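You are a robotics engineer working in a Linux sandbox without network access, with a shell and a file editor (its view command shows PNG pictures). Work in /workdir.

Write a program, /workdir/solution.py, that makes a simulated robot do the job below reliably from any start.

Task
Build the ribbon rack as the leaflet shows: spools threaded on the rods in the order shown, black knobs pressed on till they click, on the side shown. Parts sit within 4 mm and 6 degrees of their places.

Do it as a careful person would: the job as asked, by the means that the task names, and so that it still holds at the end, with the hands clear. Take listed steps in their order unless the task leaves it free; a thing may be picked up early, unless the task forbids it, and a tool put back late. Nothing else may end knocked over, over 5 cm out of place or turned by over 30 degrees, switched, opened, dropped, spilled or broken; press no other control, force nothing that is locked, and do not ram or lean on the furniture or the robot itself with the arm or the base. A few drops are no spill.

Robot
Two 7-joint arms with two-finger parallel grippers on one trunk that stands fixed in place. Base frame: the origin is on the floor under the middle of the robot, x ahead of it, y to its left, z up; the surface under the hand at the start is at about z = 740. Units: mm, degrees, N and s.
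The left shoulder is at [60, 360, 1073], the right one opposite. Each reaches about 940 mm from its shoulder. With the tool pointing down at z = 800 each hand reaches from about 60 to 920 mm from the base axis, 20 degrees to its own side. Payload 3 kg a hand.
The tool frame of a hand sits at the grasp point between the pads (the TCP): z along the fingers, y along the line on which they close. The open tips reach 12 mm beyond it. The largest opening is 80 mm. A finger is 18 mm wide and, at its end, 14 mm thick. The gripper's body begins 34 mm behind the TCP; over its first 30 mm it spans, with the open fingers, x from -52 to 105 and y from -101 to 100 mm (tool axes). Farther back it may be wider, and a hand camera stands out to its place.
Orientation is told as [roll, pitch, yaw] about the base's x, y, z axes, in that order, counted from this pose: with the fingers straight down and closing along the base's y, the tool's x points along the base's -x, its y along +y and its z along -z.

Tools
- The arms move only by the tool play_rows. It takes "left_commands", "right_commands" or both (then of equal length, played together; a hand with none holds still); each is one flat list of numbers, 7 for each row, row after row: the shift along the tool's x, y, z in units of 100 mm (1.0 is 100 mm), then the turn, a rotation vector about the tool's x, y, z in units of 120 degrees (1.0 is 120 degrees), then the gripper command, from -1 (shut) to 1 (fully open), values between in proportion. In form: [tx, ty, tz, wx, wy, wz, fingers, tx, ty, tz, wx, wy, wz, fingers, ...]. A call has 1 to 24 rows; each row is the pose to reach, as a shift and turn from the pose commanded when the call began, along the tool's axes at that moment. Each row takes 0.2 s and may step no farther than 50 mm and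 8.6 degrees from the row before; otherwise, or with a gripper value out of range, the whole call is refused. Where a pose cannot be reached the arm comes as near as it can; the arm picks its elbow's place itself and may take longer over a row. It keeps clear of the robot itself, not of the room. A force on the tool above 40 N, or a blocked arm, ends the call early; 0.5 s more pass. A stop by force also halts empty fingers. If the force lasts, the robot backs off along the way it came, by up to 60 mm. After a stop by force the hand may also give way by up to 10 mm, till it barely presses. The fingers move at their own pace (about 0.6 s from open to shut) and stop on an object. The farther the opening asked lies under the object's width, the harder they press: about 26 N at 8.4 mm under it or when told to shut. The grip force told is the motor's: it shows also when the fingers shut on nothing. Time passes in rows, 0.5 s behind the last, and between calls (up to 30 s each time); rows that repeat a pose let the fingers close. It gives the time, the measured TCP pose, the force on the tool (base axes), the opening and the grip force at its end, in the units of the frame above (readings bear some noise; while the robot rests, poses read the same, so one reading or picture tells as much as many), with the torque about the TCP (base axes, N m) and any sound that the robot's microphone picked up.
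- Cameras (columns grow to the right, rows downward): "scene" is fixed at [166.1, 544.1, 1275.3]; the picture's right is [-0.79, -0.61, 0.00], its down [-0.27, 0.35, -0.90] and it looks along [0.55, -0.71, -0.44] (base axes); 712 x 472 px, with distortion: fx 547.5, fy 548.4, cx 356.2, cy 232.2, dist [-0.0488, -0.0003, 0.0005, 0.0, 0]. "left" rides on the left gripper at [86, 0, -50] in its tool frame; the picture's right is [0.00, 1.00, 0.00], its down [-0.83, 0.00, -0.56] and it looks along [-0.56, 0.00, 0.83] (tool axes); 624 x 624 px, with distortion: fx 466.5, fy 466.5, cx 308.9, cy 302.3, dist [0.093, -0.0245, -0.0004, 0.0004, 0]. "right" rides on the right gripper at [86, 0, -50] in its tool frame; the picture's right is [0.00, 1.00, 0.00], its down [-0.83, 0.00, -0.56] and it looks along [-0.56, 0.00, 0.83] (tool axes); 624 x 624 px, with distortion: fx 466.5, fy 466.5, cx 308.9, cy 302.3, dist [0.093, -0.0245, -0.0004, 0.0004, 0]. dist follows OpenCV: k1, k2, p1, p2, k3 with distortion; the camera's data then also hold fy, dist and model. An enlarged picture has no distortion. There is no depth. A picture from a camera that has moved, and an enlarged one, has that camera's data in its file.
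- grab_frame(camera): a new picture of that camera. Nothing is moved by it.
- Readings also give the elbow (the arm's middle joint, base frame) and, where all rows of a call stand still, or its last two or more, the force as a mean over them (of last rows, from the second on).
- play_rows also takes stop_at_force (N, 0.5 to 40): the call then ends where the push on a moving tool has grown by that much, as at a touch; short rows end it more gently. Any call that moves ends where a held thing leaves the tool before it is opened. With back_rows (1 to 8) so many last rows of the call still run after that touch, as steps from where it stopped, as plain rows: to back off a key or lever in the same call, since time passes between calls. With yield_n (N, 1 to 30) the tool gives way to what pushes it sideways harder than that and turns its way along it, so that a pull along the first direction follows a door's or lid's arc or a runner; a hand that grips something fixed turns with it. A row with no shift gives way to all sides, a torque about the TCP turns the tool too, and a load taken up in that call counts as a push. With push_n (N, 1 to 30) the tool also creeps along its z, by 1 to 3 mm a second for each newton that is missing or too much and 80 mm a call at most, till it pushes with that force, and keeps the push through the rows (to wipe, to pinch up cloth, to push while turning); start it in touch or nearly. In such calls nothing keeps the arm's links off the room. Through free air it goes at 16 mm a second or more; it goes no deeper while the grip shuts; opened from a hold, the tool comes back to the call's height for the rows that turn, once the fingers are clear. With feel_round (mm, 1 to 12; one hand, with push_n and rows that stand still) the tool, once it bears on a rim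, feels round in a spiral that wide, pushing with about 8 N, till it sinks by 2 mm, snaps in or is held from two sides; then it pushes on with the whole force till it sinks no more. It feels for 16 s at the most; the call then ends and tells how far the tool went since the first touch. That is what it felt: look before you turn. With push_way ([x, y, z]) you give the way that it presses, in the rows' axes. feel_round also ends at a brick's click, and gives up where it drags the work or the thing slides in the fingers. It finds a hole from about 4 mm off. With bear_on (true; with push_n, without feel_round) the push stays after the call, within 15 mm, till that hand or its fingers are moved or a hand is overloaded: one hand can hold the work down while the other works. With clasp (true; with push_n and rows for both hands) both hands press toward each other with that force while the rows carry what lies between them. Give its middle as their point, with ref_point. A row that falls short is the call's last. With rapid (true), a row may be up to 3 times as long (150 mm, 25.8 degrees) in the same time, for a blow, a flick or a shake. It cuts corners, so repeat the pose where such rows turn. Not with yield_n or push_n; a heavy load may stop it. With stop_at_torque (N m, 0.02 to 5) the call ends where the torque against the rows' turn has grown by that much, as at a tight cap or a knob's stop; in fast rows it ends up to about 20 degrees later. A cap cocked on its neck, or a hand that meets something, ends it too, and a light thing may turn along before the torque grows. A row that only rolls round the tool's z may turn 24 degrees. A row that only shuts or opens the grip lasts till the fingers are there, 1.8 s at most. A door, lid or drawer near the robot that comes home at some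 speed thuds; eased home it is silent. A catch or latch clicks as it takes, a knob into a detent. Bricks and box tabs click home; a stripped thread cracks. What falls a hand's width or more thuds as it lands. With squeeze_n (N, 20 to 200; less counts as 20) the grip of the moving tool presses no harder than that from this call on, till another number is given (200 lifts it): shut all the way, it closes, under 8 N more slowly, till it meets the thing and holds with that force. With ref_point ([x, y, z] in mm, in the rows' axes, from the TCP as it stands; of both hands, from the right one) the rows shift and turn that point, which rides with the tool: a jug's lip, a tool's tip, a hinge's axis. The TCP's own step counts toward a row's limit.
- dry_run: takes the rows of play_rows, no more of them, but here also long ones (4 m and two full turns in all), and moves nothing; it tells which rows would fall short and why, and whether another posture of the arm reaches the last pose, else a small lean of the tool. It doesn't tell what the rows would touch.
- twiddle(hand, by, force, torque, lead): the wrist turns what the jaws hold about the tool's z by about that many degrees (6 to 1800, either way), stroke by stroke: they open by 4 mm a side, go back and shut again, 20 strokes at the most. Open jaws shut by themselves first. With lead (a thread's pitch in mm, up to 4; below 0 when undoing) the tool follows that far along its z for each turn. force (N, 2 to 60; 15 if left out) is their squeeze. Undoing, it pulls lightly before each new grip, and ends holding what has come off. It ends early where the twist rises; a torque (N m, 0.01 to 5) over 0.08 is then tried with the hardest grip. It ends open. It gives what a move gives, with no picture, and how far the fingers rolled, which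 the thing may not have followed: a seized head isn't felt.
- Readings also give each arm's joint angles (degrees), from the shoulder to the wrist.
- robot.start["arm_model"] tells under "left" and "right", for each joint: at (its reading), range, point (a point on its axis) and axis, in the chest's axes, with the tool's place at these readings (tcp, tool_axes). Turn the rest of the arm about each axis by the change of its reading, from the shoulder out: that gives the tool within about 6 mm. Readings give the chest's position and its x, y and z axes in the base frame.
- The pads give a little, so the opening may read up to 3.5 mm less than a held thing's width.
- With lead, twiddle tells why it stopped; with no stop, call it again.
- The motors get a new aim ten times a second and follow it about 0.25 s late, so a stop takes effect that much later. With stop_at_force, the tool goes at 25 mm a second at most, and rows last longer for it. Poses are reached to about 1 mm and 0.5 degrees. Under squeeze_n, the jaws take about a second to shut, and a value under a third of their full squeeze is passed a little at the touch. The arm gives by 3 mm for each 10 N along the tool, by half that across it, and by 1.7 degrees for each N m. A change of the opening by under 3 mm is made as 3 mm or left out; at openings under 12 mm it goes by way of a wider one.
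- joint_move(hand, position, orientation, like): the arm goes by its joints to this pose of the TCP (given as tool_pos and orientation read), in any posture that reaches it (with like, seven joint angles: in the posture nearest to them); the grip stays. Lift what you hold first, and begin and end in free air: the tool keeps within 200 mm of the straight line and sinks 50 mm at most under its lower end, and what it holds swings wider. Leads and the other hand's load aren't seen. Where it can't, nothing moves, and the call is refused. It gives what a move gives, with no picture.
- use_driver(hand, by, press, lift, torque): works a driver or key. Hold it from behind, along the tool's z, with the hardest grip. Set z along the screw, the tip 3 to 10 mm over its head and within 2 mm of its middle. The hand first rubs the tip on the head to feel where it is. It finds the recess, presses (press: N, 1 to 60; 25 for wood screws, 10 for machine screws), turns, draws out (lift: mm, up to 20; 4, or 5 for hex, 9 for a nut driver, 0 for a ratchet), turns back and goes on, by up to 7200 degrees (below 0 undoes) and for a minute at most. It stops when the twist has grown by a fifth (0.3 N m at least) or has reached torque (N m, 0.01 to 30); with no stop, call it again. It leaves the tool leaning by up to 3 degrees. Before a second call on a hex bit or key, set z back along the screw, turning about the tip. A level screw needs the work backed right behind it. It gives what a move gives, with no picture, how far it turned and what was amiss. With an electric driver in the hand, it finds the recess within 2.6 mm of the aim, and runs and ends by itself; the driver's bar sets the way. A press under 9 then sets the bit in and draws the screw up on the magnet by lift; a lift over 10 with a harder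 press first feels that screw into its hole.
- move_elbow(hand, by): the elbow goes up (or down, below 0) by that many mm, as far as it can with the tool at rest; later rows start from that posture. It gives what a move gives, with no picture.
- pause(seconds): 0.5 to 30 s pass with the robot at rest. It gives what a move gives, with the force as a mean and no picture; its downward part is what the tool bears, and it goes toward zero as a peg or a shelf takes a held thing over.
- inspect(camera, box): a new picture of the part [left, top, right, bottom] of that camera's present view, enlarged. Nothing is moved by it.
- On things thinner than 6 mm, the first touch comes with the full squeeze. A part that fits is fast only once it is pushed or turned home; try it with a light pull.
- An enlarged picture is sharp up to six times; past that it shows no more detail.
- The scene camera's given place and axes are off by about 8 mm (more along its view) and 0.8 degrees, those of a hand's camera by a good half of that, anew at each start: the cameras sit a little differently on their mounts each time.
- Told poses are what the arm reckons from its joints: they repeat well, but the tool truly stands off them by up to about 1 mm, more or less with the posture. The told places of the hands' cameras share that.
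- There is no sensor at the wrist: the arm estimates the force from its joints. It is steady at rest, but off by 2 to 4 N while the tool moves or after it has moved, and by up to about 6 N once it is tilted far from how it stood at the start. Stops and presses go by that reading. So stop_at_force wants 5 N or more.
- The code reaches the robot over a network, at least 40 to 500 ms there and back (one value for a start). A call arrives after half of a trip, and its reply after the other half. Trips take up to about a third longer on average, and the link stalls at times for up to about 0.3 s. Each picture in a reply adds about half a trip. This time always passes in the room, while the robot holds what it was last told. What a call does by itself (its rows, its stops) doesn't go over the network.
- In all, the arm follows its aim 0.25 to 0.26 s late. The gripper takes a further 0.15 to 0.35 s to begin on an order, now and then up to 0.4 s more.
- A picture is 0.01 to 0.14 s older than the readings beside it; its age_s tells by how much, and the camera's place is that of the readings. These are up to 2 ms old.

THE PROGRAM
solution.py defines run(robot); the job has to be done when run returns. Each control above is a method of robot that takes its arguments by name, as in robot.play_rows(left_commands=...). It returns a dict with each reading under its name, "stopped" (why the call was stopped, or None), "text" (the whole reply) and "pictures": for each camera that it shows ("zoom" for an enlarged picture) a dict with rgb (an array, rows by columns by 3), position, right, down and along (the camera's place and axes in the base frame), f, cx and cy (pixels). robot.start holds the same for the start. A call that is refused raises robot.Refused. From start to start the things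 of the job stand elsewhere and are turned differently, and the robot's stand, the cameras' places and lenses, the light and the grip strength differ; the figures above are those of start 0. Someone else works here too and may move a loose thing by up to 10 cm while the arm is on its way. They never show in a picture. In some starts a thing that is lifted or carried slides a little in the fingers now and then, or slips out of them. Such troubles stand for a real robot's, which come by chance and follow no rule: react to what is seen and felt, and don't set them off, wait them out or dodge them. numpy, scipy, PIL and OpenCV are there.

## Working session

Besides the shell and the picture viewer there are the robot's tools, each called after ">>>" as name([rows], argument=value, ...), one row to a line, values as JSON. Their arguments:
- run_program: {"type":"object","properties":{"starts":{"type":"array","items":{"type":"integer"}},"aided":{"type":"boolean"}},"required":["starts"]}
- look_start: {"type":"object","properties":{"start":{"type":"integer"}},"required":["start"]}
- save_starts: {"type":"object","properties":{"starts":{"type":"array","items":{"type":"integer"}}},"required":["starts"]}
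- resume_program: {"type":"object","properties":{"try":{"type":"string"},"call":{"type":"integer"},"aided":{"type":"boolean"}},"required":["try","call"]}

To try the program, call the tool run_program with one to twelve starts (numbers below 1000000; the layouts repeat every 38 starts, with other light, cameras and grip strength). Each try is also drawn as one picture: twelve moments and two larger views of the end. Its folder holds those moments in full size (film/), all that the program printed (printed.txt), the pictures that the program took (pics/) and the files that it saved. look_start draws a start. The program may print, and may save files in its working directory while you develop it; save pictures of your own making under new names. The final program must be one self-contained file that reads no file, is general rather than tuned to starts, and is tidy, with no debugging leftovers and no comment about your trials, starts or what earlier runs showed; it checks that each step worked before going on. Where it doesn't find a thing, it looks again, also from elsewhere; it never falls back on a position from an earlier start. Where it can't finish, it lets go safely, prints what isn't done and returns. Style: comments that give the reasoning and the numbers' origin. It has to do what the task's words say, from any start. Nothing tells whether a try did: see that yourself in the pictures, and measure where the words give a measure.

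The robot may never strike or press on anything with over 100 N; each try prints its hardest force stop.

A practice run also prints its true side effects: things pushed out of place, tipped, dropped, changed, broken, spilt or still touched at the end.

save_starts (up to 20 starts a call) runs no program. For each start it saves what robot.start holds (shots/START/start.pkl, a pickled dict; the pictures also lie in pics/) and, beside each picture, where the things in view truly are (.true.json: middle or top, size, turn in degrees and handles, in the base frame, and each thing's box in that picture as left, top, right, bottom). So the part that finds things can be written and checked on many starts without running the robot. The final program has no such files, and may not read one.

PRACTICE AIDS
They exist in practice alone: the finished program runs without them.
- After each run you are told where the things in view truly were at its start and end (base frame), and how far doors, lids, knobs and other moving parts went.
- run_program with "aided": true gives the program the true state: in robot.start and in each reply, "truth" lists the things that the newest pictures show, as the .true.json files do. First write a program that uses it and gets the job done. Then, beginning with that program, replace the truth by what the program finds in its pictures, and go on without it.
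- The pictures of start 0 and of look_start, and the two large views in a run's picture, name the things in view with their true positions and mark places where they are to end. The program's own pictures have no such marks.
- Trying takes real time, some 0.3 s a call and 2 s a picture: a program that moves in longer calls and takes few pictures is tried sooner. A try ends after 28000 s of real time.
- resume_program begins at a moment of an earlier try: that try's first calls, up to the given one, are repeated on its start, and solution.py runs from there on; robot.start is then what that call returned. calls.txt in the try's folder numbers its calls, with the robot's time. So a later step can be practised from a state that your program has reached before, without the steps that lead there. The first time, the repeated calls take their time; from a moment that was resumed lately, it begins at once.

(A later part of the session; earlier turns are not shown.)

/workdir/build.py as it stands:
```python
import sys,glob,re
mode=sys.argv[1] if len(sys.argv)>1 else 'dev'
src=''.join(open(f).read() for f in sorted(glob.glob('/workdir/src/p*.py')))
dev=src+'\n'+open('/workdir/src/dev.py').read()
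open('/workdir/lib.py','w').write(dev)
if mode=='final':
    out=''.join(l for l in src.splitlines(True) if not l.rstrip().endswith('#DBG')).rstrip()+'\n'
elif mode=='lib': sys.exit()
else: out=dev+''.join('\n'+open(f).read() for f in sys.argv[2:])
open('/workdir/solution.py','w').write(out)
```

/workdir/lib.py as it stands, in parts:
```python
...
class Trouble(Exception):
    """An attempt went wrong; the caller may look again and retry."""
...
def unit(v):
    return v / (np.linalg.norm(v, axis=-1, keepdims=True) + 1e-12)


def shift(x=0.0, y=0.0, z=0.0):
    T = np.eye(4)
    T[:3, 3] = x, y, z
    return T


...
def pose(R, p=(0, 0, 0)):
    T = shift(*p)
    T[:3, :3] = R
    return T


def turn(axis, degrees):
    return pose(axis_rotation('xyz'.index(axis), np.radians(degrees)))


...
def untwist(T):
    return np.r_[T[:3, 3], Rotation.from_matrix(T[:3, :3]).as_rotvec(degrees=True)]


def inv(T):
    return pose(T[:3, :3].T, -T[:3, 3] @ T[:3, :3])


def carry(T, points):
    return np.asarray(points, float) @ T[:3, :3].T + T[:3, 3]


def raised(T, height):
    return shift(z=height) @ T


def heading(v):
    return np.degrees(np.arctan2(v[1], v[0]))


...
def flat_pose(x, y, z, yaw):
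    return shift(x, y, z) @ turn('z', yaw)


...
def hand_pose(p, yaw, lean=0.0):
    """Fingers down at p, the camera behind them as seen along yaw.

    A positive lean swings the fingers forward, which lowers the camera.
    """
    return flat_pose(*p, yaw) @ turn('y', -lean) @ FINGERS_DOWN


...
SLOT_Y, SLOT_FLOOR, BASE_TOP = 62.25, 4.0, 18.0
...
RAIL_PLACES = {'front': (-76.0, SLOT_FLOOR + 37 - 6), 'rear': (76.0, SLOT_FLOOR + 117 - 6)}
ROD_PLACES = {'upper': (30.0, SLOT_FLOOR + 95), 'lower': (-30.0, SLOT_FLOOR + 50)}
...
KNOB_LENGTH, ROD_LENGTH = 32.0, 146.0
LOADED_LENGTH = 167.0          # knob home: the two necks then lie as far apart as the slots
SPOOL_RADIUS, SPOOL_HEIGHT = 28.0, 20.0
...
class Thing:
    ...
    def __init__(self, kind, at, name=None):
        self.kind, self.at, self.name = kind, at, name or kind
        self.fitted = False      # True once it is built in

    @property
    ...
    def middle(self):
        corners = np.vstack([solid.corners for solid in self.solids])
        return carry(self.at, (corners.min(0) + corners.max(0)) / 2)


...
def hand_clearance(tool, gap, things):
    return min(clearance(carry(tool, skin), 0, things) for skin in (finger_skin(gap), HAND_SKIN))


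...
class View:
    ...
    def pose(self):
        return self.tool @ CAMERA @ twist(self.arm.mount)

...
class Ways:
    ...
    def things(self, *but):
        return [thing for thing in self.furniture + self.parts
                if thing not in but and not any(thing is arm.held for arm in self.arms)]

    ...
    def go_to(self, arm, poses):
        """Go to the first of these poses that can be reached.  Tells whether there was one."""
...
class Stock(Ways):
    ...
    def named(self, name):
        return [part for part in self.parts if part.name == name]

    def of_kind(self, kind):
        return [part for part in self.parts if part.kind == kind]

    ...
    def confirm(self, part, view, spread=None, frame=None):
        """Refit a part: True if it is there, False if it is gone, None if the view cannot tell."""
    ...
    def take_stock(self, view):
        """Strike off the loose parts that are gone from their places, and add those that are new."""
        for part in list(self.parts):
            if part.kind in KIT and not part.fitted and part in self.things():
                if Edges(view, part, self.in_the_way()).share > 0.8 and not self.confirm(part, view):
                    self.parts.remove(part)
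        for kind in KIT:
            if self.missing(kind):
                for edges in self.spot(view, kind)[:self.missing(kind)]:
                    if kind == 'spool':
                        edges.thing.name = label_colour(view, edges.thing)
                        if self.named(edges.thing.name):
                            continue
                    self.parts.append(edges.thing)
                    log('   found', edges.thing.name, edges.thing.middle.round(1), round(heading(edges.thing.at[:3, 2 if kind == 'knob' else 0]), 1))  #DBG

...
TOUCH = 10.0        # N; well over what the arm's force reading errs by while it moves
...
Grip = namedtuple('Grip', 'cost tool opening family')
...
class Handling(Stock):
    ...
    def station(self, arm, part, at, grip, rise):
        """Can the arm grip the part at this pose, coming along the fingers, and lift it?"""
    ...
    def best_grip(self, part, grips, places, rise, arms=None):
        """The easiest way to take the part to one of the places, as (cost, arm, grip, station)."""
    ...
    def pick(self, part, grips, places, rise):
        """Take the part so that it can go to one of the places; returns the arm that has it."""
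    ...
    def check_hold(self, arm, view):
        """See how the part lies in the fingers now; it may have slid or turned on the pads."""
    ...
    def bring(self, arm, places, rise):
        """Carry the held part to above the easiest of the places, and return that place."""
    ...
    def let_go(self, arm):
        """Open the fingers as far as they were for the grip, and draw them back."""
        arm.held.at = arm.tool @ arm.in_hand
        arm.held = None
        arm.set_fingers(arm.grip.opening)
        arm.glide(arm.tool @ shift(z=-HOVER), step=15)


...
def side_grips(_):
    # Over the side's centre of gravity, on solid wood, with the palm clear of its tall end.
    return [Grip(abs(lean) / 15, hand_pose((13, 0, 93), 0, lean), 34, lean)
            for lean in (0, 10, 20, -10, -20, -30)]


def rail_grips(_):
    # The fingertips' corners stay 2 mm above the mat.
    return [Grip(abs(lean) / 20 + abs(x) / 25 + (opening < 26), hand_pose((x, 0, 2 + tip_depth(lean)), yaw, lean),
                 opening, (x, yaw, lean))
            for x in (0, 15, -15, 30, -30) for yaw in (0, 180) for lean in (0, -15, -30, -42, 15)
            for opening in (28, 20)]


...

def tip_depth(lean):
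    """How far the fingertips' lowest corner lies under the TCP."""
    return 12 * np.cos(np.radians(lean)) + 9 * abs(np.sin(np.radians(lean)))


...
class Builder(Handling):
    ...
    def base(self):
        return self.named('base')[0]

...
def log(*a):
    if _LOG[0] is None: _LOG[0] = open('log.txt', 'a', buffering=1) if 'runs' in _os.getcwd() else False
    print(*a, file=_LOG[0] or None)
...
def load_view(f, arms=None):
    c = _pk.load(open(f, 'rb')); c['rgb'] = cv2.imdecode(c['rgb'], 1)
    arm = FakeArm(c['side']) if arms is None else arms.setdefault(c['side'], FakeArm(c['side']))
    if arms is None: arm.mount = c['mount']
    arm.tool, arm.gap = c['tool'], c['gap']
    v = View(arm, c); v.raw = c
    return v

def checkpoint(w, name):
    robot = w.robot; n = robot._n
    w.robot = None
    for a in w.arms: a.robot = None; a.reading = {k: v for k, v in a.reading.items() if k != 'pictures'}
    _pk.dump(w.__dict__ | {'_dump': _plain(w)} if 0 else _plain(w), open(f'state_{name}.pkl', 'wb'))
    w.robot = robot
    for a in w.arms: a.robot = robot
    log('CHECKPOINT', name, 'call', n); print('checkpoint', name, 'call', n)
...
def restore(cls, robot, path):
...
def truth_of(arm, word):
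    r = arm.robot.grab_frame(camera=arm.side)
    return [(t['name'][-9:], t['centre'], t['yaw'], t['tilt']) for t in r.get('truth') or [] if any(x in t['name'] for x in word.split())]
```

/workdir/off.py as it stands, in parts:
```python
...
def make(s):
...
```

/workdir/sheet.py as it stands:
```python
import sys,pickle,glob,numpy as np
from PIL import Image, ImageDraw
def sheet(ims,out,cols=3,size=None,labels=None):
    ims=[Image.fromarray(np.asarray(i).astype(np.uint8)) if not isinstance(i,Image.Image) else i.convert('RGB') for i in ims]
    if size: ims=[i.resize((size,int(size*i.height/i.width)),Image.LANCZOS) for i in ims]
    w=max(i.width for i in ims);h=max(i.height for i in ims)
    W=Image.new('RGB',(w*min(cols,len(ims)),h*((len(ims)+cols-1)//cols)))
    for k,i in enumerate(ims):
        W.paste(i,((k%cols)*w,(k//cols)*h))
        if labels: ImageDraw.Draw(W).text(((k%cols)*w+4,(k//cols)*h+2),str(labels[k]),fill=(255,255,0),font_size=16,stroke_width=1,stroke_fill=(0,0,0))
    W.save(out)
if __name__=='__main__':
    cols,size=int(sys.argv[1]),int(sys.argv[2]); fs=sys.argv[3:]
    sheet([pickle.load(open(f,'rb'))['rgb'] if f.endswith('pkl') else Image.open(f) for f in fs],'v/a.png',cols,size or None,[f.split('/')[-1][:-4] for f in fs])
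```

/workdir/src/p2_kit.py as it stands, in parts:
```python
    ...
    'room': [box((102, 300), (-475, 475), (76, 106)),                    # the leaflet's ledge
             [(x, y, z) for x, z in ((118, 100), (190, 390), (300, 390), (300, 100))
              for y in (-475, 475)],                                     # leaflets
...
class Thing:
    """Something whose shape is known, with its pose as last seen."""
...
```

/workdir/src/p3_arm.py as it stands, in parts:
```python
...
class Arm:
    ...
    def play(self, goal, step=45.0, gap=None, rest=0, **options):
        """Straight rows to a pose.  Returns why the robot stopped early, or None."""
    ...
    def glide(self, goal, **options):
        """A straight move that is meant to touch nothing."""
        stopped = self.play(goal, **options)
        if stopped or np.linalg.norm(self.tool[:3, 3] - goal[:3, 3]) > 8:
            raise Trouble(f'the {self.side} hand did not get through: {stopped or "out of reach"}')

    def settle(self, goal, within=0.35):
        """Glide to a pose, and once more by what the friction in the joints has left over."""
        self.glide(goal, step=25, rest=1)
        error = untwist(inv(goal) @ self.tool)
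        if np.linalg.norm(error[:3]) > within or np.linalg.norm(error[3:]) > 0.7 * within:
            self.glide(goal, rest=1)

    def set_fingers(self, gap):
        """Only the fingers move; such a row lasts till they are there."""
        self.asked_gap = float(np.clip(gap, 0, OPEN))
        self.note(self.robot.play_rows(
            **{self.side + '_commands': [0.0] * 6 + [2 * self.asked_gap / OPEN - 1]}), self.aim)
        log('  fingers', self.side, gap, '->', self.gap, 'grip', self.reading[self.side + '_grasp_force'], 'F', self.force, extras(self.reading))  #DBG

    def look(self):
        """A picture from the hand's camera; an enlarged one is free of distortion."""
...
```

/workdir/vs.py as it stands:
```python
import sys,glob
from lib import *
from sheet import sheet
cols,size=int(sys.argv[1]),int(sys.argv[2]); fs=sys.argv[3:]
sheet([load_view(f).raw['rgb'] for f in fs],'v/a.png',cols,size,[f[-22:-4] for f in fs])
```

```bash
cd /workdir && python3 - <<'E'
import re
p='src/p2_kit.py'; s=open(p).read()
s=s.replace('''        self.kind, self.at, self.name = kind, at, name or kind
        self.fitted = False      # True once it is built in
''','''        self.kind, self.name = kind, name or kind
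        self.carrier = None      # what it has been built on to, and moves with
        self.place = at          # its pose on the carrier, or else in the room

    @property
    def at(self):
        return self.carrier.at @ self.place if self.carrier else self.place

    @at.setter
    def at(self, T):
        self.place = inv(self.carrier.at) @ T if self.carrier else T

    def join(self, carrier, place):
        self.carrier, self.place = carrier, place
''')
open(p,'w').write(s)
p='src/p6_stock.py'; s=open(p).read()
s=s.replace("not part.fitted","not part.carrier")
open(p,'w').write(s)
p='src/p7_handling.py'; s=open(p).read()
s=s.replace('''def tip_depth(lean):''','''def rod_grips(_):
    """By the knob's head, aslant, with the fingertips short of where the rack's side will be."""
    return [Grip(abs(angle - 55) / 20, hand_pose((0, 0, LOADED_LENGTH - 13 + tip_depth(angle)), yaw, 0)
                 @ shift(x=3) @ turn('y', -angle), 38, angle)
            for yaw in range(0, 360, 15) for angle in (35, 45, 55, 62)]


def tip_depth(lean):''')
open(p,'w').write(s)
E
cat > f1.py <<'E'
import sys,time
from off import *
def rod_places(w,which):
    x,z=ROD_PLACES[which]
    T=w.base.at@shift(x,LOADED_LENGTH/2,z)@turn('x',90)
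    return T
for s in map(int,sys.argv[1:]):
    w=make(s); M=w.mat.at; B0=inv(M)@w.base.at; turned=abs(heading(B0[:3,0]))>45
    for side,y in zip(w.of_kind('side'),(SLOT_Y,-SLOT_Y)): side.join(w.base,shift(0,y,4))
    out=[]
    for x in ((-65,-50,-30) if turned else (-52,-40,-25)):
        w.base.at=M@flat_pose(x,0,0,-90 if turned else 0)
        row=[]
        for name,(px,pz) in RAIL_PLACES.items():
            places=[(0,w.base.at@shift(px,0,pz)@turn('z',a)) for a in (90,-90)]
            for r in w.of_kind('rail'):
                c,arm,g,_=w.best_grip(r,rail_grips(r),places,30)
                row.append(f"{name[0]}:{c:.1f}{arm.side[0]+str(g.family) if arm else ''}")
        out.append(f'   x{x} '+' '.join(row))
    print(s,M[:2,3].round()); print('\n'.join(out))
E
python3 build.py lib; python3 - <<'E'
import sys; sys.path.insert(0,'/workdir')
from lib import *
T=hand_pose((0,0,0),0,40); print(T[:3,:3].round(2)); print((hand_pose((0,0,0),0,0)@turn('y',-40))[:3,:3].round(2))
E
time python3 f1.py 0 2 9 10 12 21 14
```

```text
[[-0.77  0.    0.64]
 [ 0.    1.    0.  ]
 [-0.64  0.   -0.77]]
[[-0.77  0.    0.64]
 [ 0.    1.    0.  ]
 [-0.64  0.   -0.77]]
0 [ 795. -140.]
   x-52 f:2.1l(-15, 0, 0) f:1.0r(0, 0, 0) r:3.8r(-15, 180, -15) r:2.1r(0, 0, 0)
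   x-40 f:2.3l(-15, 0, 0) f:1.0r(0, 0, 0) r:inf r:inf
   x-25 f:2.8l(15, 0, 15) f:1.0r(0, 0, 0) r:inf r:inf
2 [790. -43.]
   x-52 f:1.0l(0, 0, 0) f:1.0r(0, 0, 0) r:6.6l(-30, 180, -30) r:3.7r(0, 0, 15)
   x-40 f:1.0l(0, 0, 0) f:1.0r(0, 0, 0) r:inf r:inf
   x-25 f:1.0l(0, 0, 0) f:1.0r(0, 0, 0) r:inf r:inf
9 [793.  68.]
   x-52 f:4.0l(15, 0, 0) f:inf r:6.1l(15, 0, 15) r:inf
   x-40 f:4.0l(15, 0, 0) f:inf r:inf r:inf
   x-25 f:4.0l(15, 0, 0) f:inf r:inf r:inf
10 [795.  10.]
   x-52 f:1.0l(0, 0, 0) f:1.0r(0, 0, 0) r:5.5l(0, 180, -30) r:6.2r(-15, 180, -30)
   x-40 f:1.0l(0, 0, 0) f:1.0r(0, 0, 0) r:inf r:inf
   x-25 f:1.0l(0, 0, 0) f:1.0r(0, 0, 0) r:inf r:inf
12 [745.  10.]
   x-65 f:4.2l(0, 0, -15) f:inf r:2.5l(30, 0, 0) r:3.2r(-30, 0, 15)
   x-50 f:3.5l(-30, 0, -15) f:inf r:2.0l(-30, 180, 0) r:2.5r(-15, 180, -15)
   x-30 f:1.7l(0, 0, 0) f:1.8r(-15, 0, 0) r:1.5l(-15, 0, 0) r:1.5r(-15, 0, 0)
21 [795. -40.]
   x-65 f:inf f:inf r:3.0l(-30, 0, 15) r:6.3l(30, 0, -42)
   x-50 f:4.1l(0, 0, 15) f:inf r:2.4l(-15, 180, -15) r:6.3l(30, 0, -42)
   x-30 f:1.7l(0, 0, 0) f:2.9r(-15, 180, 0) r:2.9l(-15, 180, -15) r:2.0r(-15, 180, 0)
14 [ 738. -142.]
   x-52 f:2.3l(-15, 0, 0) f:0.4r(0, 0, 0) r:3.9r(-15, 0, 15) r:0.9r(0, 180, 0)
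   x-40 f:2.3l(-15, 0, 0) f:0.4r(0, 0, 0) r:inf r:inf
   x-25 f:2.3l(-15, 0, 0) f:0.4r(0, 0, 0) r:inf r:inf
real	0m37.351s
user	0m37.472s
sys	0m0.036s
```

```bash
cd /workdir && grep -E "LEAFLET|view" runs/012_start2/log.txt | tail -5 | cut -c1-200; ls runs/012_start2/v*.pkl | tail -2 | xargs python3 vs.py 2 500
```

```text
  view v005 call 18 seen-aim [-0.4   0.86 -1.75] [-0.07 -0.01  0.06]
LEAFLET 260 [[159.9   99.95 247.21]
  view v006 call 24 seen-aim [-0.44 -0.13 -0.16] [-0.07  0.08 -0.04]
LEAFLET 190 [[152.17  99.96 176.  ]
  view v007 call 28 seen-aim [-0.73  0.05  0.38] [-0.13 -0.04 -0.04]
```

View /workdir/v/a.png

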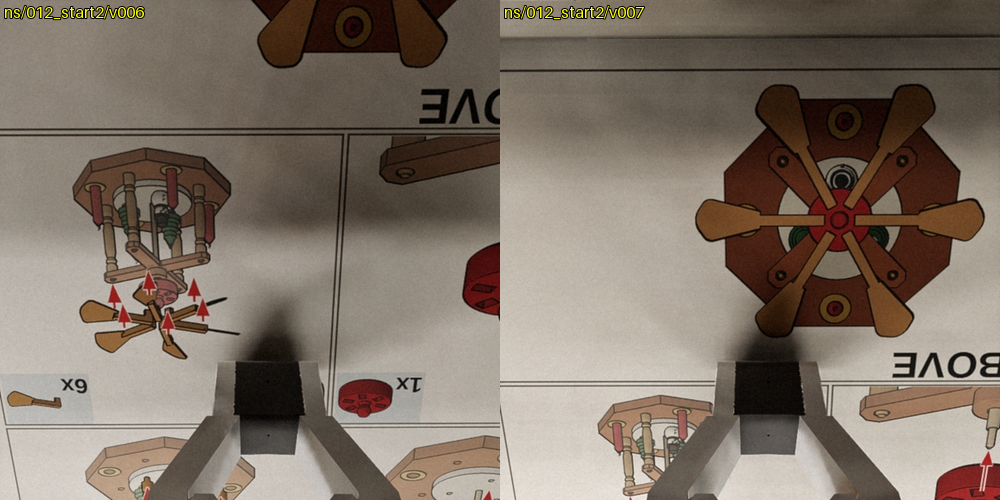

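```bash
cd /workdir && cat > st.py <<'E'
import sys
from lib import *
from off import make
def stereo(fa,fb,M):
    a,b=load_view(fa),load_view(fb); S=cv2.SIFT_create()
    (ka,da),(kb,db)=[S.detectAndCompute(cv2.cvtColor(v.raw['rgb'],cv2.COLOR_RGB2GRAY),None) for v in (a,b)]
    ms=[m for m,n in cv2.BFMatcher().knnMatch(da,db,k=2) if m.distance<.7*n.distance]; P=[]
    for m in ms:
        A=np.zeros((3,3));r=np.zeros(3);L=[]
        for v,p in ((a,ka[m.queryIdx].pt),(b,kb[m.trainIdx].pt)):
            d=v.pose[:3,:3]@unit(np.r_[(np.array(p)-v.centre)/v.f,1]);Q=np.eye(3)-np.outer(d,d);A+=Q;r+=Q@v.pose[:3,3];L.append((Q,v.pose[:3,3]))
        if np.linalg.cond(A)>1e3: continue
        X=np.linalg.solve(A,r)
        if np.linalg.norm(L[0][0]@(X-L[0][1]))<.5: P.append(carry(inv(M),X))
    return np.array(P)
if __name__=='__main__':
    M=make(2).mat.at
    P=stereo('runs/012_start2/v006.pkl','runs/012_start2/v007.pkl',M); print(len(P),P.min(0),P.max(0))
    print(np.linalg.lstsq(np.c_[np.ones(len(P)),P[:,1]-100,P[:,2]-160],P[:,0],rcond=None)[:2])
E
python3 st.py; cat room.py | head -30
```

```text
27 [161.3  61.6 192.5] [167.15  76.64 219.67]
(array([155.1 ,   0.03,   0.22]), array([0.09]))
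import pickle,json,numpy as np,cv2
from sheet import sheet
def matframe(s):
    th=json.load(open(f'shots/{s}/pics/000_scene.true.json'))['things']
    P=[np.array(t['centre']) for t in th if 'side' in t['name']]; P.sort(key=lambda p:p[1])
    o=(P[0]+P[1])/2; o[2]=0; d=P[1]-P[0]; a=np.arctan2(d[1],d[0])-np.pi/2
    return o,np.array([[np.cos(a),-np.sin(a),0],[np.sin(a),np.cos(a),0],[0,0,1]])
def cam(s,name='scene'):
    c=pickle.load(open(f'shots/{s}/start.pkl','rb'))['pictures'][name]; o,M=matframe(s)
    R=M.T@np.array([c['right'],c['down'],c['along']]).T; p=M.T@(c['position']-o)
    K=np.array([[c['f'],0,c['cx']],[0,c['fy'],c['cy']],[0,0,1]])
    return cv2.undistort(c['rgb'],K,c['dist']),R,p,K
def draw(s,lines,name='scene'):
    im,R,p,K=cam(s,name)
    for col,L in lines:
        for a,b in zip(L[:-1],L[1:]):
            P=np.linspace(a,b,60); q=(P-p)@R; q=q[q[:,2]>50]; u=(q/q[:,2:])@K.T
            if len(u)>1: cv2.polylines(im,[np.round(np.clip(u[:,:2],-5000,5000)).astype(np.int32)],False,col,1)
    return im
if __name__=='__main__':
    rect=lambda x0,x1,y0,y1,z:[(x0,y0,z),(x1,y0,z),(x1,y1,z),(x0,y1,z),(x0,y0,z)]
    lines=[((255,0,0),rect(-235,95,-372,372,749)),((0,255,0),rect(-290,250,-550,550,740)),
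      ((0,255,255),[(160,-500,820),(160,500,820)]),((255,0,255),[(280,-500,1130),(280,500,1130)]),((255,255,0),[(120,-500,1280),(120,500,1280)]),
      ((0,0,255),[(-290,-560,740),(-290,-560,1400)])]
    S=[1,4,24,29,7,13]
    sheet([draw(s,lines) for s in S],'v/a.png',2,labels=S)
```

```bash
cd /workdir && python3 - <<'E'
p='src/p3_arm.py'; s=open(p).read()
a=s.index('    def settle('); b=s.index('    def set_fingers')
s=s[:a]+s[b:]
s=s.replace('''            raise Trouble(f'the {self.side} hand did not get through: {stopped or "out of reach"}')
''','''            raise Trouble(f'the {self.side} hand did not get through: {stopped or "out of reach"}')
''')
open(p,'w').write(s)
E
cat > src/p8_steps.py <<'E'
# --------------------------------------------------------------------------
# The leaflet's steps
# --------------------------------------------------------------------------

class Builder(Handling):
    @property
    def base(self):
        return self.named('base')[0]

    def hold_at(self, arm, at, **options):
        """Move the held part to this pose; tells whether it met something on the way."""
        return arm.play(at @ inv(arm.in_hand), rest=1, **options)

    def height_left(self, arm, at):
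        return (inv(at) @ arm.tool @ arm.in_hand)[:3, 3] @ at[2, :3]

    def sight(self, arm, *targets):
        view = arm.look()
        self.check_hold(arm, view)
        for target, spread in targets:
            self.confirm(target, view, spread)
        return view

    def fit_side(self, side, y):
        place = shift(0, y, SLOT_FLOOR)
        arm = self.pick(side, side_grips, [(0, self.base.at @ place)], 50)
        aside = shift(y=-np.sign(y) * 28)
        self.bring(arm, [(0, self.base.at @ place @ aside @ shift(z=20))], 30)
        self.sight(arm, (self.base, None))

        def tipped(x, z, angle):
            return self.base.at @ place @ shift(x - 90, 0, z) @ turn('y', -angle) @ shift(x=90)

        self.hold_at(arm, tipped(2.5, 19, 2.5), step=20)
        self.sight(arm, (self.base, (1, 1, 0.5, 0.1, 0.1, 0.4)))
        for way in ((2.5, 17, 2.5), (2.5, 10, 2.5), (-1.5, 10, 2.5), (-1.5, 8, 0), (0, -4, 0)):
            if self.hold_at(arm, tipped(*way), step=2, stop_at_force=TOUCH):
                break
        log('SIDE left', self.height_left(arm, self.base.at @ place))  #DBG
        side.join(self.base, place)
        return arm

    def pull_base(self, arm, goal):
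        held = inv(self.base.at) @ arm.tool
        arm.glide(raised(goal @ held, 1), step=4, rest=1)
        self.base.at = goal

    def fit_rail(self, rail, which):
        x, z = RAIL_PLACES[which]
        places = [(0, self.base.at @ shift(x, 0, z) @ turn('z', yaw)) for yaw in (90, -90)]
        arm = self.pick(rail, rail_grips, places, 35)
        place = inv(self.base.at) @ self.bring(arm, places, 35)
        self.sight(arm, (self.base, (1.5, 1.5, 0.5, 0.1, 0.1, 0.6)))
        self.hold_at(arm, raised(self.base.at @ place, 18), step=15)
        self.sight(arm, *[(side, (0.7, 0.7, 0.5, 0.3, 0.1, 0.3)) for side in self.named('side')])
        return arm, place

    def thread(self, spool, rod, count):
        rest = KNOB_LENGTH + SPOOL_HEIGHT * (count + 0.5)
        low = max(ROD_LENGTH - 32, rest + 1)

        def places():
            return [(0, rod.at @ shift(z=low) @ turn('z', yaw)) for yaw in range(0, 360, 30)]

        arm = self.pick(spool, spool_grips, places(), ROD_LENGTH + 55 - low)
        place = inv(rod.at) @ self.bring(arm, places(), ROD_LENGTH + 55 - low)
        self.sight(arm, (rod, (1.5, 1.5, 0.7, 0.5, 0.5, 0.01)))
        self.hold_at(arm, rod.at @ shift(z=ROD_LENGTH + 14 - low) @ place, step=20)
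        stopped = self.hold_at(arm, rod.at @ place, step=4, stop_at_force=8)
        log('SPOOL left', self.height_left(arm, rod.at @ place), stopped)  #DBG
        self.let_go(arm)
        spool.join(rod, shift(z=rest))
        self.confirm(spool, arm.look(), (1, 1, 3, 1, 1, 0.01))

    def press_knob(self, knob, rod):
        def places():
            return [(0, rod.at @ shift(z=LOADED_LENGTH) @ turn('z', yaw) @ turn('x', 180))
                    for yaw in range(0, 360, 30)]

        arm = self.pick(knob, knob_grips, places(), 35)
        place = inv(rod.at) @ self.bring(arm, places(), 35)
        self.sight(arm, (rod, (1.5, 1.5, 0.7, 0.5, 0.5, 0.01)))
        self.hold_at(arm, rod.at @ shift(z=17) @ place, step=15)
        self.sight(arm, (rod, (1, 1, 0.7, 0.3, 0.3, 0.01)))
        self.hold_at(arm, rod.at @ shift(z=14) @ place, step=15)
        stopped = self.hold_at(arm, rod.at @ shift(z=-12) @ place, step=1.5, stop_at_force=32)
        log('KNOB left', self.height_left(arm, rod.at @ place), arm.reading['text'])  #DBG
        self.sight(arm)
        self.let_go(arm)
        knob.join(rod, place)
        self.confirm(knob, arm.look(), (1, 1, 3, 1, 1, 0.01))

    def lay_rod(self, rod, which):
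        x, z = ROD_PLACES[which]

        def places():
            return [(0, self.base.at @ shift(x, LOADED_LENGTH / 2, z) @ turn('x', 90) @ turn('z', spin))
                    for spin in range(0, 360, 15)]

        arm = self.pick(rod, rod_grips, places(), 60)
        return arm
E
cat > x5.py <<'E'
def up(w):
    for t in w.parts+w.furniture:
        if 'at' in t.__dict__: t.place=t.__dict__.pop('at'); t.carrier=None
    return w
def run(robot):
    w=up(restore(Builder,robot,'/workdir/runs/010_start2/state_survey.pkl'))
    L,R=w.arms; M=w.mat.at
    R.aim=R.tool; L.aim=L.tool
    for y in (-110,-40,30):
        w.go_to(R,[M@hand_pose((-10,y,270),0,35)]); R.look()
    s=w.of_kind('side')
    arm=w.fit_side(s[0],SLOT_Y)
    w.pull_base(arm,M@shift(-50)); w.let_go(arm); w.confirm(w.base,arm.look()); s[0].place=shift(0,SLOT_Y,4); log(truth_of(arm,'base side'))
    arm=w.fit_side(s[1],-SLOT_Y); w.let_go(arm); w.confirm(w.base,arm.look()); s[1].place=shift(0,-SLOT_Y,4); log(truth_of(arm,'base side'))
    checkpoint(w,'sides')
    rail=min(w.of_kind('rail'),key=lambda r:r.middle[1])
    arm,place=w.fit_rail(rail,'rear')
    log([ (untwist(s.place)).round(2) for s in w.named('side')], truth_of(arm,'rail side'))
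    checkpoint(w,'rail_hover')
    T=w.base.at@place
    st=w.hold_at(arm,raised(T,-4),step=2,stop_at_force=10)
    log('RAIL left',w.height_left(arm,T),truth_of(arm,'rail side base'))
    w.sight(arm)
    checkpoint(w,'rail_in')
E
python3 build.py dev x5.py
```

```text
(no output)
```

>>> resume_program(try="010_start2", call=29, aided=true)

```text
start 2: the program crashed; ended at 83 s after 18 calls; force stops 0; side effects: ribbon side is still touched; picture: runs/014_start2/film.png
truly, at the start (base frame, mm): ribbon rack base middle [765.0, -43.0, 758.0], turned -89.0 degrees; notched rack side middle [788.0, 95.0, 811.0], turned -89.0 degrees; cross rail middle [793.0, 147.0, 759.0], turned -1.0 degrees; ribbon rod middle [609.0, 65.0, 822.0], turned -89.0 degrees; small red ribbon spool middle [760.0, -301.0, 759.0], turned -89.0 degrees; small orange ribbon spool middle [715.0, 222.0, 759.0], turned 9.0 degrees; small yellow ribbon spool middle [633.0, -276.0, 759.0], turned 94.0 degrees; small green ribbon spool middle [610.0, 184.0, 759.0], turned 49.0 degrees; small teal ribbon spool middle [854.0, -300.0, 759.0], turned -89.0 degrees; notched rack side middle [792.0, -181.0, 811.0], turned -89.0 degrees; cross rail middle [797.0, -233.0, 759.0], turned 3.0 degrees; ribbon rod middle [611.0, -155.0, 822.0], turned -89.0 degrees; small blue ribbon spool middle [848.0, 216.0, 759.0], turned -89.0 degrees; small purple ribbon spool middle [650.0, -360.0, 759.0], turned 175.0 degrees; small pink ribbon spool middle [620.0, 286.0, 759.0], turned 92.0 degrees; small white ribbon spool middle [738.0, -389.0, 759.0], turned 124.0 degrees
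truly, at the end (base frame, mm): ribbon rack base middle [765.0, -43.0, 758.0], turned -89.0 degrees; notched rack side middle [788.0, 95.0, 846.0], turned -89.0 degrees; cross rail middle [793.0, 147.0, 759.0], turned -1.0 degrees; ribbon rod middle [609.0, 65.0, 822.0], turned -89.0 degrees; small red ribbon spool middle [760.0, -301.0, 759.0], turned -89.0 degrees; small orange ribbon spool middle [715.0, 222.0, 759.0], turned 9.0 degrees; small yellow ribbon spool middle [633.0, -276.0, 759.0], turned 94.0 degrees; small green ribbon spool middle [610.0, 184.0, 759.0], turned 49.0 degrees; small teal ribbon spool middle [854.0, -300.0, 759.0], turned -89.0 degrees; notched rack side middle [792.0, -181.0, 811.0], turned -89.0 degrees; cross rail middle [797.0, -233.0, 759.0], turned 3.0 degrees; ribbon rod middle [611.0, -155.0, 822.0], turned -89.0 degrees; small blue ribbon spool middle [848.0, 216.0, 759.0], turned -89.0 degrees; small purple ribbon spool middle [650.0, -360.0, 759.0], turned 175.0 degrees; small pink ribbon spool middle [620.0, 286.0, 759.0], turned 92.0 degrees; small white ribbon spool middle [738.0, -389.0, 759.0], turned 124.0 degrees
Traceback (most recent call last):
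  File "solution.py", line 1626, in run
    arm=w.fit_side(s[0],SLOT_Y)
  File "solution.py", line 1467, in fit_side
    self.bring(arm, [(0, self.base.at @ place @ aside @ shift(z=20))], 30)
    ~~~~~~~~~~^^^^^^^^^^^^^^^^^^^^^^^^^^^^^^^^^^^^^^^^^^^^^^^^^^^^^^^^^^^^
  File "solution.py", line 1382, in bring
    raise Trouble(f'as it lies in the fingers, the {arm.held.name} cannot reach its place')
<run_path>.Trouble: as it lies in the fingers, the side cannot reach its place
```

```bash
cd /workdir && tail -12 runs/014_start2/log.txt | cut -c1-220; python3 - <<'E'
from st import *
M=make(2).mat.at
for a,b in (('001','002'),('002','003')):
    P=stereo(f'runs/014_start2/v{a}.pkl',f'runs/014_start2/v{b}.pkl',M); P=P[P[:,2]>115]
    for Q in (P[P[:,1]<0],P[P[:,1]>30]):
        if len(Q)>5: print(len(Q),Q.min(0),Q.max(0),np.linalg.lstsq(np.c_[np.ones(len(Q)),Q[:,1],Q[:,2]-160],Q[:,0],rcond=None)[:2])
E
python3 vs.py 3 400 runs/014_start2/v00[123].pkl
```

```text
  swing left [674.9 210.3 872.8] err [-0.1 -0.4 -0.4 -0.  -0.1  0.1] gap 34.0 [ 8 38  4 90  7 70 18] dq 0.1 t 72.7 
  swing left [801.6  95.5 917.3] err [ 0.2 -0.  -0.3  0.   0.  -0.1] gap 34.0 [18 57  2 53 -2 70 21] dq 2.1 t 74.8 
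  view v004 call 14 seen-aim [-0.21 -0.07 -0.29] [-0.11 -0.02  0.09]
   confirm side support 0.89 share 0.91 True moved [-0.7 -0.7 -0.1 -0.   0.  -0.1] at [788.2  94.6 811.4]
    ratio [0.22 0.41 1.28]
   confirm blue support 0.95 share 1.0 True moved [-0.6 -0.5  1.  -0.1  0.1 -0. ] at [847.5 215.4 759.4]
  rows left [800.8  95.1 886.3] err [ 0.4  0.3  0.6  0.1 -0.  -0.1] F [-0.3  0.6 -0.1] gap 34.0 [18 59  2 54 -2 67 21]  
  rows left [801.   95.2 842.1] err [ 0.2  0.4 -0.2  0.1 -0.  -0.1] F [-1.5 -1.2  0.2] gap 34.0 [18 62  2 54 -2 64 21] {'stop_at_force': 10.0} 
  fingers left 0 -> 11.8 grip 38.4 F [-2.3 -1.1  0.6] 
  rows left [800.8  95.2 876.8] err [ 0.   0.   0.1  0.1 -0.  -0. ] F [-0.5 -0.6 -2.3] gap 11.8 [18 59  2 54 -2 66 21]  
  view v005 call 19 seen-aim [-0.41  0.04 -0.12] [-0.12  0.    0.04]
   hold side support 0.85 share 0.58 moved [-0.66  0.07 -0.06  0.02  0.51 -0.13]
248 [  69.17 -207.3   118.36] [177.2  -18.69 325.1 ] (array([137.8 ,   0.02,   0.25]), array([22538.71]))
174 [ -42.86 -136.43  120.86] [391.83  -1.24 308.5 ] (array([117.92,  -0.32,   0.22]), array([159877.59]))
209 [130.12  30.19 115.58] [181.88 127.01 327.64] (array([139.75,   0.01,   0.25]), array([34.]))
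```

View /workdir/v/a.png

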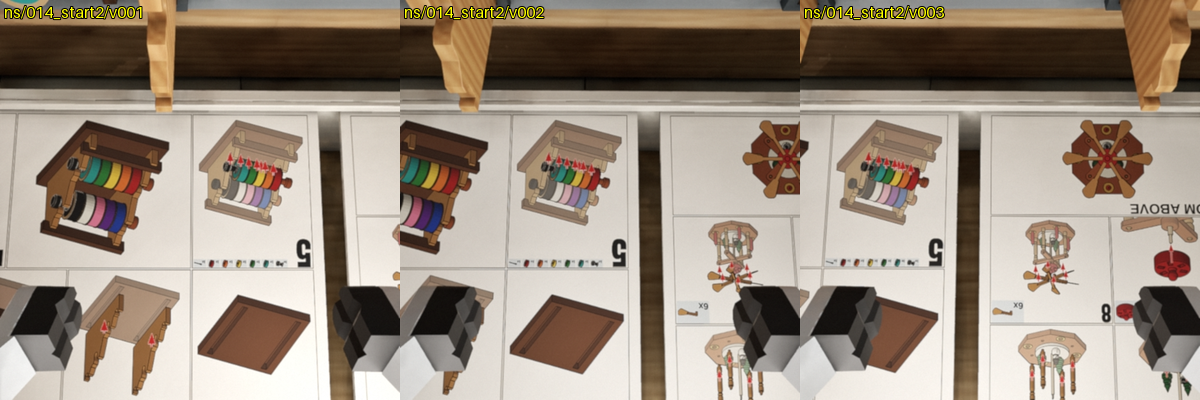

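```bash
cd /workdir && sed -i 's/for x, z in ((118, 100), (190, 390), (300, 390), (300, 100))/for x, z in ((121, 100), (193, 390), (300, 390), (300, 100))/' src/p2_kit.py && grep -E "pick" runs/014_start2/log.txt | cut -c1-200; grep pick runs/010_start2/log.txt; python3 build.py lib; python3 - <<'E'
from off import *
w=make(2); L=w.arms[0]; side=w.of_kind('side')[0]
for g in side_grips(side):
    for at in (w.base.at@shift(0,SLOT_Y,4), w.base.at@shift(0,SLOT_Y-28,24)):
        tool=at@g.tool
        print(g.family, round(hand_clearance(tool,34,[Thing('side',at)]),1), round(hand_clearance(tool,34,w.things(side)),1), w.station(L,side,at,g,30) is not None,end=' | ')
    print()
E
```

```text
pick side left cost 0.96 grip 0 [ 13.   0.  93.   0. 180.   0.] t 27.3
pick side left cost 0.67 grip 10 [ 13.   0.  93.   0. 170.   0.] t 27.3
pick side right cost 0.0 grip 0 [ 13.   0.  93.   0. 180.   0.] t 56.6
0 9.3 40.0 True | 0 9.3 40.0 False | 
10 11.0 40.0 True | 10 11.0 40.0 True | 
20 11.0 40.0 True | 20 11.0 40.0 True | 
-10 0.6 40.0 False | -10 0.6 40.0 False | 
-20 -4.5 40.0 False | -20 -4.5 40.0 False | 
-30 -4.5 31.5 False | -30 -4.5 38.5 False | 
```

```bash
cd /workdir && python3 - <<'E'
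p='src/p8_steps.py'; s=open(p).read()
s=s.replace('''        aside = shift(y=-np.sign(y) * 28)
        self.bring(arm, [(0, self.base.at @ place @ aside @ shift(z=20))], 30)
''','''        self.bring(arm, [(0, self.base.at @ place)], 50)
''')
open(p,'w').write(s)
s=open('x5.py').read()
s=s.replace('''    for y in (-110,-40,30):
        w.go_to(R,[M@hand_pose((-10,y,270),0,35)]); R.look()
''','')
open('x5.py','w').write(s)
E
python3 build.py dev x5.py
```

```text
(no output)
```

>>> resume_program(try="010_start2", call=29, aided=true)

```text
start 2: the program crashed; ended at 137 s after 52 calls; force stops 0; side effects: none; picture: runs/015_start2/film.png
truly, at the start (base frame, mm): ribbon rack base middle [765.0, -43.0, 758.0], turned -89.0 degrees; notched rack side middle [788.0, 95.0, 811.0], turned -89.0 degrees; cross rail middle [793.0, 147.0, 759.0], turned -1.0 degrees; ribbon rod middle [609.0, 65.0, 822.0], turned -89.0 degrees; small red ribbon spool middle [760.0, -301.0, 759.0], turned -89.0 degrees; small orange ribbon spool middle [715.0, 222.0, 759.0], turned 9.0 degrees; small yellow ribbon spool middle [633.0, -276.0, 759.0], turned 94.0 degrees; small green ribbon spool middle [610.0, 184.0, 759.0], turned 49.0 degrees; small teal ribbon spool middle [854.0, -300.0, 759.0], turned -89.0 degrees; notched rack side middle [792.0, -181.0, 811.0], turned -89.0 degrees; cross rail middle [797.0, -233.0, 759.0], turned 3.0 degrees; ribbon rod middle [611.0, -155.0, 822.0], turned -89.0 degrees; small blue ribbon spool middle [848.0, 216.0, 759.0], turned -89.0 degrees; small purple ribbon spool middle [650.0, -360.0, 759.0], turned 175.0 degrees; small pink ribbon spool middle [620.0, 286.0, 759.0], turned 92.0 degrees; small white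 ribbon spool middle [738.0, -389.0, 759.0], turned 124.0 degrees
truly, at the end (base frame, mm): ribbon rack base middle [740.0, -43.0, 758.0], turned -89.0 degrees; notched rack side middle [739.0, 19.0, 815.0], turned -89.0 degrees; cross rail middle [793.0, 147.0, 759.0], turned -1.0 degrees; ribbon rod middle [609.0, 65.0, 822.0], turned -89.0 degrees; small red ribbon spool middle [760.0, -301.0, 759.0], turned -89.0 degrees; small orange ribbon spool middle [715.0, 222.0, 759.0], turned 9.0 degrees; small yellow ribbon spool middle [633.0, -276.0, 759.0], turned 94.0 degrees; small green ribbon spool middle [610.0, 184.0, 759.0], turned 49.0 degrees; small teal ribbon spool middle [854.0, -300.0, 759.0], turned -89.0 degrees; notched rack side middle [742.0, -106.0, 815.0], turned -89.0 degrees; cross rail middle [797.0, -233.0, 759.0], turned 3.0 degrees; ribbon rod middle [611.0, -155.0, 822.0], turned -89.0 degrees; small blue ribbon spool middle [848.0, 216.0, 759.0], turned -89.0 degrees; small purple ribbon spool middle [650.0, -360.0, 759.0], turned 175.0 degrees; small pink ribbon spool middle [620.0, 286.0, 759.0], turned 92.0 degrees; small white ribbon spool middle [738.0, -389.0, 759.0], turned 124.0 degrees
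checkpoint sides call 53
Traceback (most recent call last):
  File "solution.py", line 1628, in run
    arm,place=w.fit_rail(rail,'rear')
              ~~~~~~~~~~^^^^^^^^^^^^^
  File "solution.py", line 1489, in fit_rail
    arm = self.pick(rail, rail_grips, places, 35)
  File "solution.py", line 1323, in pick
    raise OutOfReach(f'no grip takes the {part.name} to its place')
<run_path>.OutOfReach: no grip takes the rail to its place
```

```bash
cd /workdir && grep -vE "ratio|swing" runs/015_start2/log.txt | cut -c1-190 | sed -n 5,70p
```

```text
   confirm blue support 0.96 share 1.0 True moved [-0.5 -0.5  0.8 -0.1  0.  -0. ] at [847.6 215.4 759.2]
  rows left [801.   94.8 886.8] err [ 0.3 -0.   0.1 -0.   0.2 -0.1] F [-0.6  0.3 -0.5] gap 34.0 [18 59  3 53 -2 68 21]  
  rows left [801.2  95.3 842. ] err [ 0.1  0.5 -0.1 -0.   0.2 -0.1] F [-0.4  0.   0.9] gap 34.0 [18 63  3 53 -2 64 21] {'stop_at_force': 10.0} 
  fingers left 0 -> 11.8 grip 38.4 F [-1.1  0.   1. ] 
  rows left [801.   95.4 877. ] err [ 0.1  0.1  0.2  0.   0.1 -0. ] F [-1.1 -0.3 -1.5] gap 11.8 [18 60  3 54 -2 67 21]  
  view v002 call 13 seen-aim [-0.34  0.29 -0.05] [-0.02  0.06  0.02]
   hold side support 0.81 share 0.59 moved [-0.46  0.19  0.22 -0.08  0.55 -0.13]
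  view v003 call 15 seen-aim [-0.69  0.23 -0.01] [ 0.02  0.12 -0.17]
   hold side support 0.86 share 0.59 moved [-0.17  0.01  0.12 -0.03  0.34 -0.04]
   confirm base support 0.99 share 0.39 True moved [-0.1  0.3 -1.4  0.1  0.   0.1] at [764.6 -43.  757.2]
  rows left [775.   20.2 869.1] err [-0.3  0.6 -0.   0.1  0.2  0.1] F [-1.2  0.3  0.3] gap 11.8 [24 59  2 57 -4 62 28]  
  view v004 call 17 seen-aim [-0.05  0.58  0.06] [-0.13  0.22 -0.1 ]
   hold side support 0.86 share 0.59 moved [-0.19  0.02  0.22 -0.12  0.12 -0.09]
   confirm base support 0.99 share 0.31 True moved [ 0.3 -0.6  0.3 -0.  -0.  -0.1] at [764.9 -43.6 757.5]
  rows left [775.1  19.1 867.7] err [-0.3  0.1 -0.2 -0.   0.4 -0.1] F [-1.4  0.3 -0.7] gap 11.8 [24 59  2 57 -4 62 28] {'stop_at_force': 10.0} 
  rows left [775.3  19.3 860.5] err [-0.5  0.3  0.1 -0.   0.4 -0.1] F [-1.6 -0.4 -0.5] gap 11.8 [24 60  2 57 -4 61 28] {'stop_at_force': 10.0} 
  rows left [771.7  18.8 861. ] err [-0.9 -0.1 -0.4 -0.1  0.2  0. ] F [ 0.3 -0.7 -1.1] gap 11.8 [24 59  2 59 -4 60 28] {'stop_at_force': 10.0} 
  rows left [775.2  19.2 854.1] err [-0.2  0.2  0.1 -0.  -0.  -0.1] F [-0.8 -1.7 -0.7] gap 11.8 [24 63  3 52 -3 65 27] {'stop_at_force': 10.0} 
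  rows left [776.2  19.  846.1] err [ 0.2 -0.  -3.9  0.1  0.5 -0.2] F [ 1.  -1.3  5.4] gap 11.8 [24 64  3 50 -3 65 27] {'stop_at_force': 10.0} 
SIDE left 0.03367558623648485
  rows left [751.5  19.5 847.7] err [ 0.1  0.1 -0.1  0.1 -0.4 -0.2] F [ 1.3 -1.3 -0.5] gap 11.8 [24 56  3 65 -3 58 28]  
  fingers left 34 -> 34.0 grip 0.1 F [-0.7 -1.9  0.5] 
  rows left [751.3  19.5 922. ] err [-0.3  0.1  0.8 -0.   0.1  0. ] F [-0.5 -0.5 -0.7] gap 34.0 [24 51  3 63 -3 66 28]  
  view v005 call 26 seen-aim [ 0.24 -0.03 -0.07] [-0.06  0.03 -0.03]
   confirm base support 1.0 share 0.47 True moved [-0.6 -0.4 -0.6  0.  -0.   0.4] at [740.  -43.7 757.4]
[('rack base', [740.0, -43.0, 758.0], -89.0, 0), ('rack side', [739.0, 19.0, 815.0], -89.0, 0), ('rack side', [791.0, -181.0, 811.0], -89.0, 0)]
pick side right cost 0.0 grip 0 [ 13.   0.  93.   0. 180.   0.] t 57.9
  fingers right 34 -> 33.7 grip 0.0 F [ 0.2 -1.1 -1.1] 
  view v006 call 35 seen-aim [-0.01  0.03 -0.19] [-0.01  0.14 -0.23]
   confirm side support 0.82 share 0.82 True moved [-1.3  0.2 -0.3  0.2  0.1 -0. ] at [ 791.1 -180.7  811.2]
   confirm rail support 0.81 share 0.85 True moved [-0.3  0.2 -0.5  0.1  0.1 -0.1] at [ 797.4 -233.1  757.4]
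   confirm teal support 0.93 share 1.0 True moved [-0.6  0.5 -0.3  0.1  0.3 -0. ] at [ 853.3 -299.8  759.2]
  rows right [ 804.6 -181.1  886.6] err [-0.4 -0.4  0.1  0.2  0.1  0.2] F [-0.1  1.1  3.1] gap 33.7 [13 52  1 66 -1 62 13]  
  rows right [ 804.7 -180.4  841.8] err [-0.5  0.2 -0.1  0.2  0.   0.2] F [ 1.1 -0.3 -1.2] gap 33.7 [13 56  1 66 -1 58 13] {'stop_at_force': 10.0} 
  fingers right 0 -> 11.8 grip 37.9 F [ 0.5 -0.2 -0.6] 
  rows right [ 804.8 -180.1  876.8] err [-0.2  0.3  0.2 -0.   0.1  0. ] F [-1.7  1.1 -3.2] gap 11.8 [13 53  1 66 -1 62 14]  
  view v007 call 40 seen-aim [ 0.    0.13 -0.2 ] [-0.    0.03  0.04]
   hold side support 0.82 share 0.5 moved [-0.29  0.03  0.57 -0.14  0.18  0.18]
  view v008 call 42 seen-aim [-0.39  0.23 -0.18] [ 0.02  0.04 -0.12]
   hold side support 0.83 share 0.5 moved [ 0.11 -0.01 -0.06 -0.02 -0.1  -0.01]
   confirm base support 0.86 share 0.23 True moved [-0.8  0.6  0.6  0.1 -0.   0.1] at [739.2 -43.1 758. ]
  rows right [ 753.1 -105.6  869.1] err [-0.2  0.   0.4  0.1 -0.1  0.2] F [ 1.   0.  -0.1] gap 11.8 [21 46 -1 81 -1 51 20]  
  view v009 call 44 seen-aim [ 0.17  0.01 -0.26] [-0.14 -0.08 -0.2 ]
   hold side support 0.81 share 0.5 moved [ 0.42 -0.01  0.49  0.05  0.65  0.01]
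   confirm base support 0.95 share 0.2 True moved [-0.1  0.6  0.   0.  -0.  -0.1] at [739.9 -43.1 757.5]
  rows right [ 753.1 -105.3  868.1] err [ 0.2  0.3 -0.2 -0.1  0.2  0.2] F [-0.4  0.5 -1.1] gap 11.8 [21 46 -1 81 -1 50 20] {'stop_at_force': 10.0} 
  rows right [ 753.1 -105.3  860.9] err [ 0.2  0.3  0.  -0.1  0.2  0.2] F [-1.3  0.  -1.6] gap 11.8 [21 46 -1 81 -1 50 20] {'stop_at_force': 10.0} 
  rows right [ 749.7 -105.7  861.1] err [-0.4 -0.  -0.1 -0.1  0.2  0.2] F [ 0.3 -2.2 -1.2] gap 11.8 [21 46 -1 82 -1 49 20] {'stop_at_force': 10.0} 
  rows right [ 753.6 -105.1  854.4] err [-0.1  0.5  0.1 -0.2 -0.1 -0. ] F [-1.6 -0.2 -1.9] gap 11.8 [20 48  0 78  0 53 19] {'stop_at_force': 10.0} 
  rows right [ 755.3 -105.4  845.9] err [-0.3  0.1 -3.4 -0.2  0.4 -0. ] F [0.2 0.2 4.4] gap 11.8 [20 50  0 77  0 53 19] {'stop_at_force': 10.0} 
SIDE left -0.5279360453451419
  fingers right 34 -> 34.0 grip 0.0 F [ 0.2  0.2 -1.1] 
  rows right [ 754.3 -104.9  921.1] err [ 0.5  0.5 -0.1  0.  -0.2  0. ] F [-0.6  0.   0.1] gap 34.0 [20 43  0 77  0 60 19]  
  view v010 call 52 seen-aim [-0.33 -0.1  -0.14] [ 0.13 -0.04 -0.03]
   confirm base support 0.83 share 0.26 True moved [-0.6  0.6  1.   0.  -0.  -0.1] at [739.4 -43.1 758.4]
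[('rack base', [740.0, -43.0, 758.0], -89.0, 0), ('rack side', [739.0, 19.0, 815.0], -89.0, 0), ('rack side', [742.0, -106.0, 815.0], -89.0, 0)]
CHECKPOINT sides call 53
```

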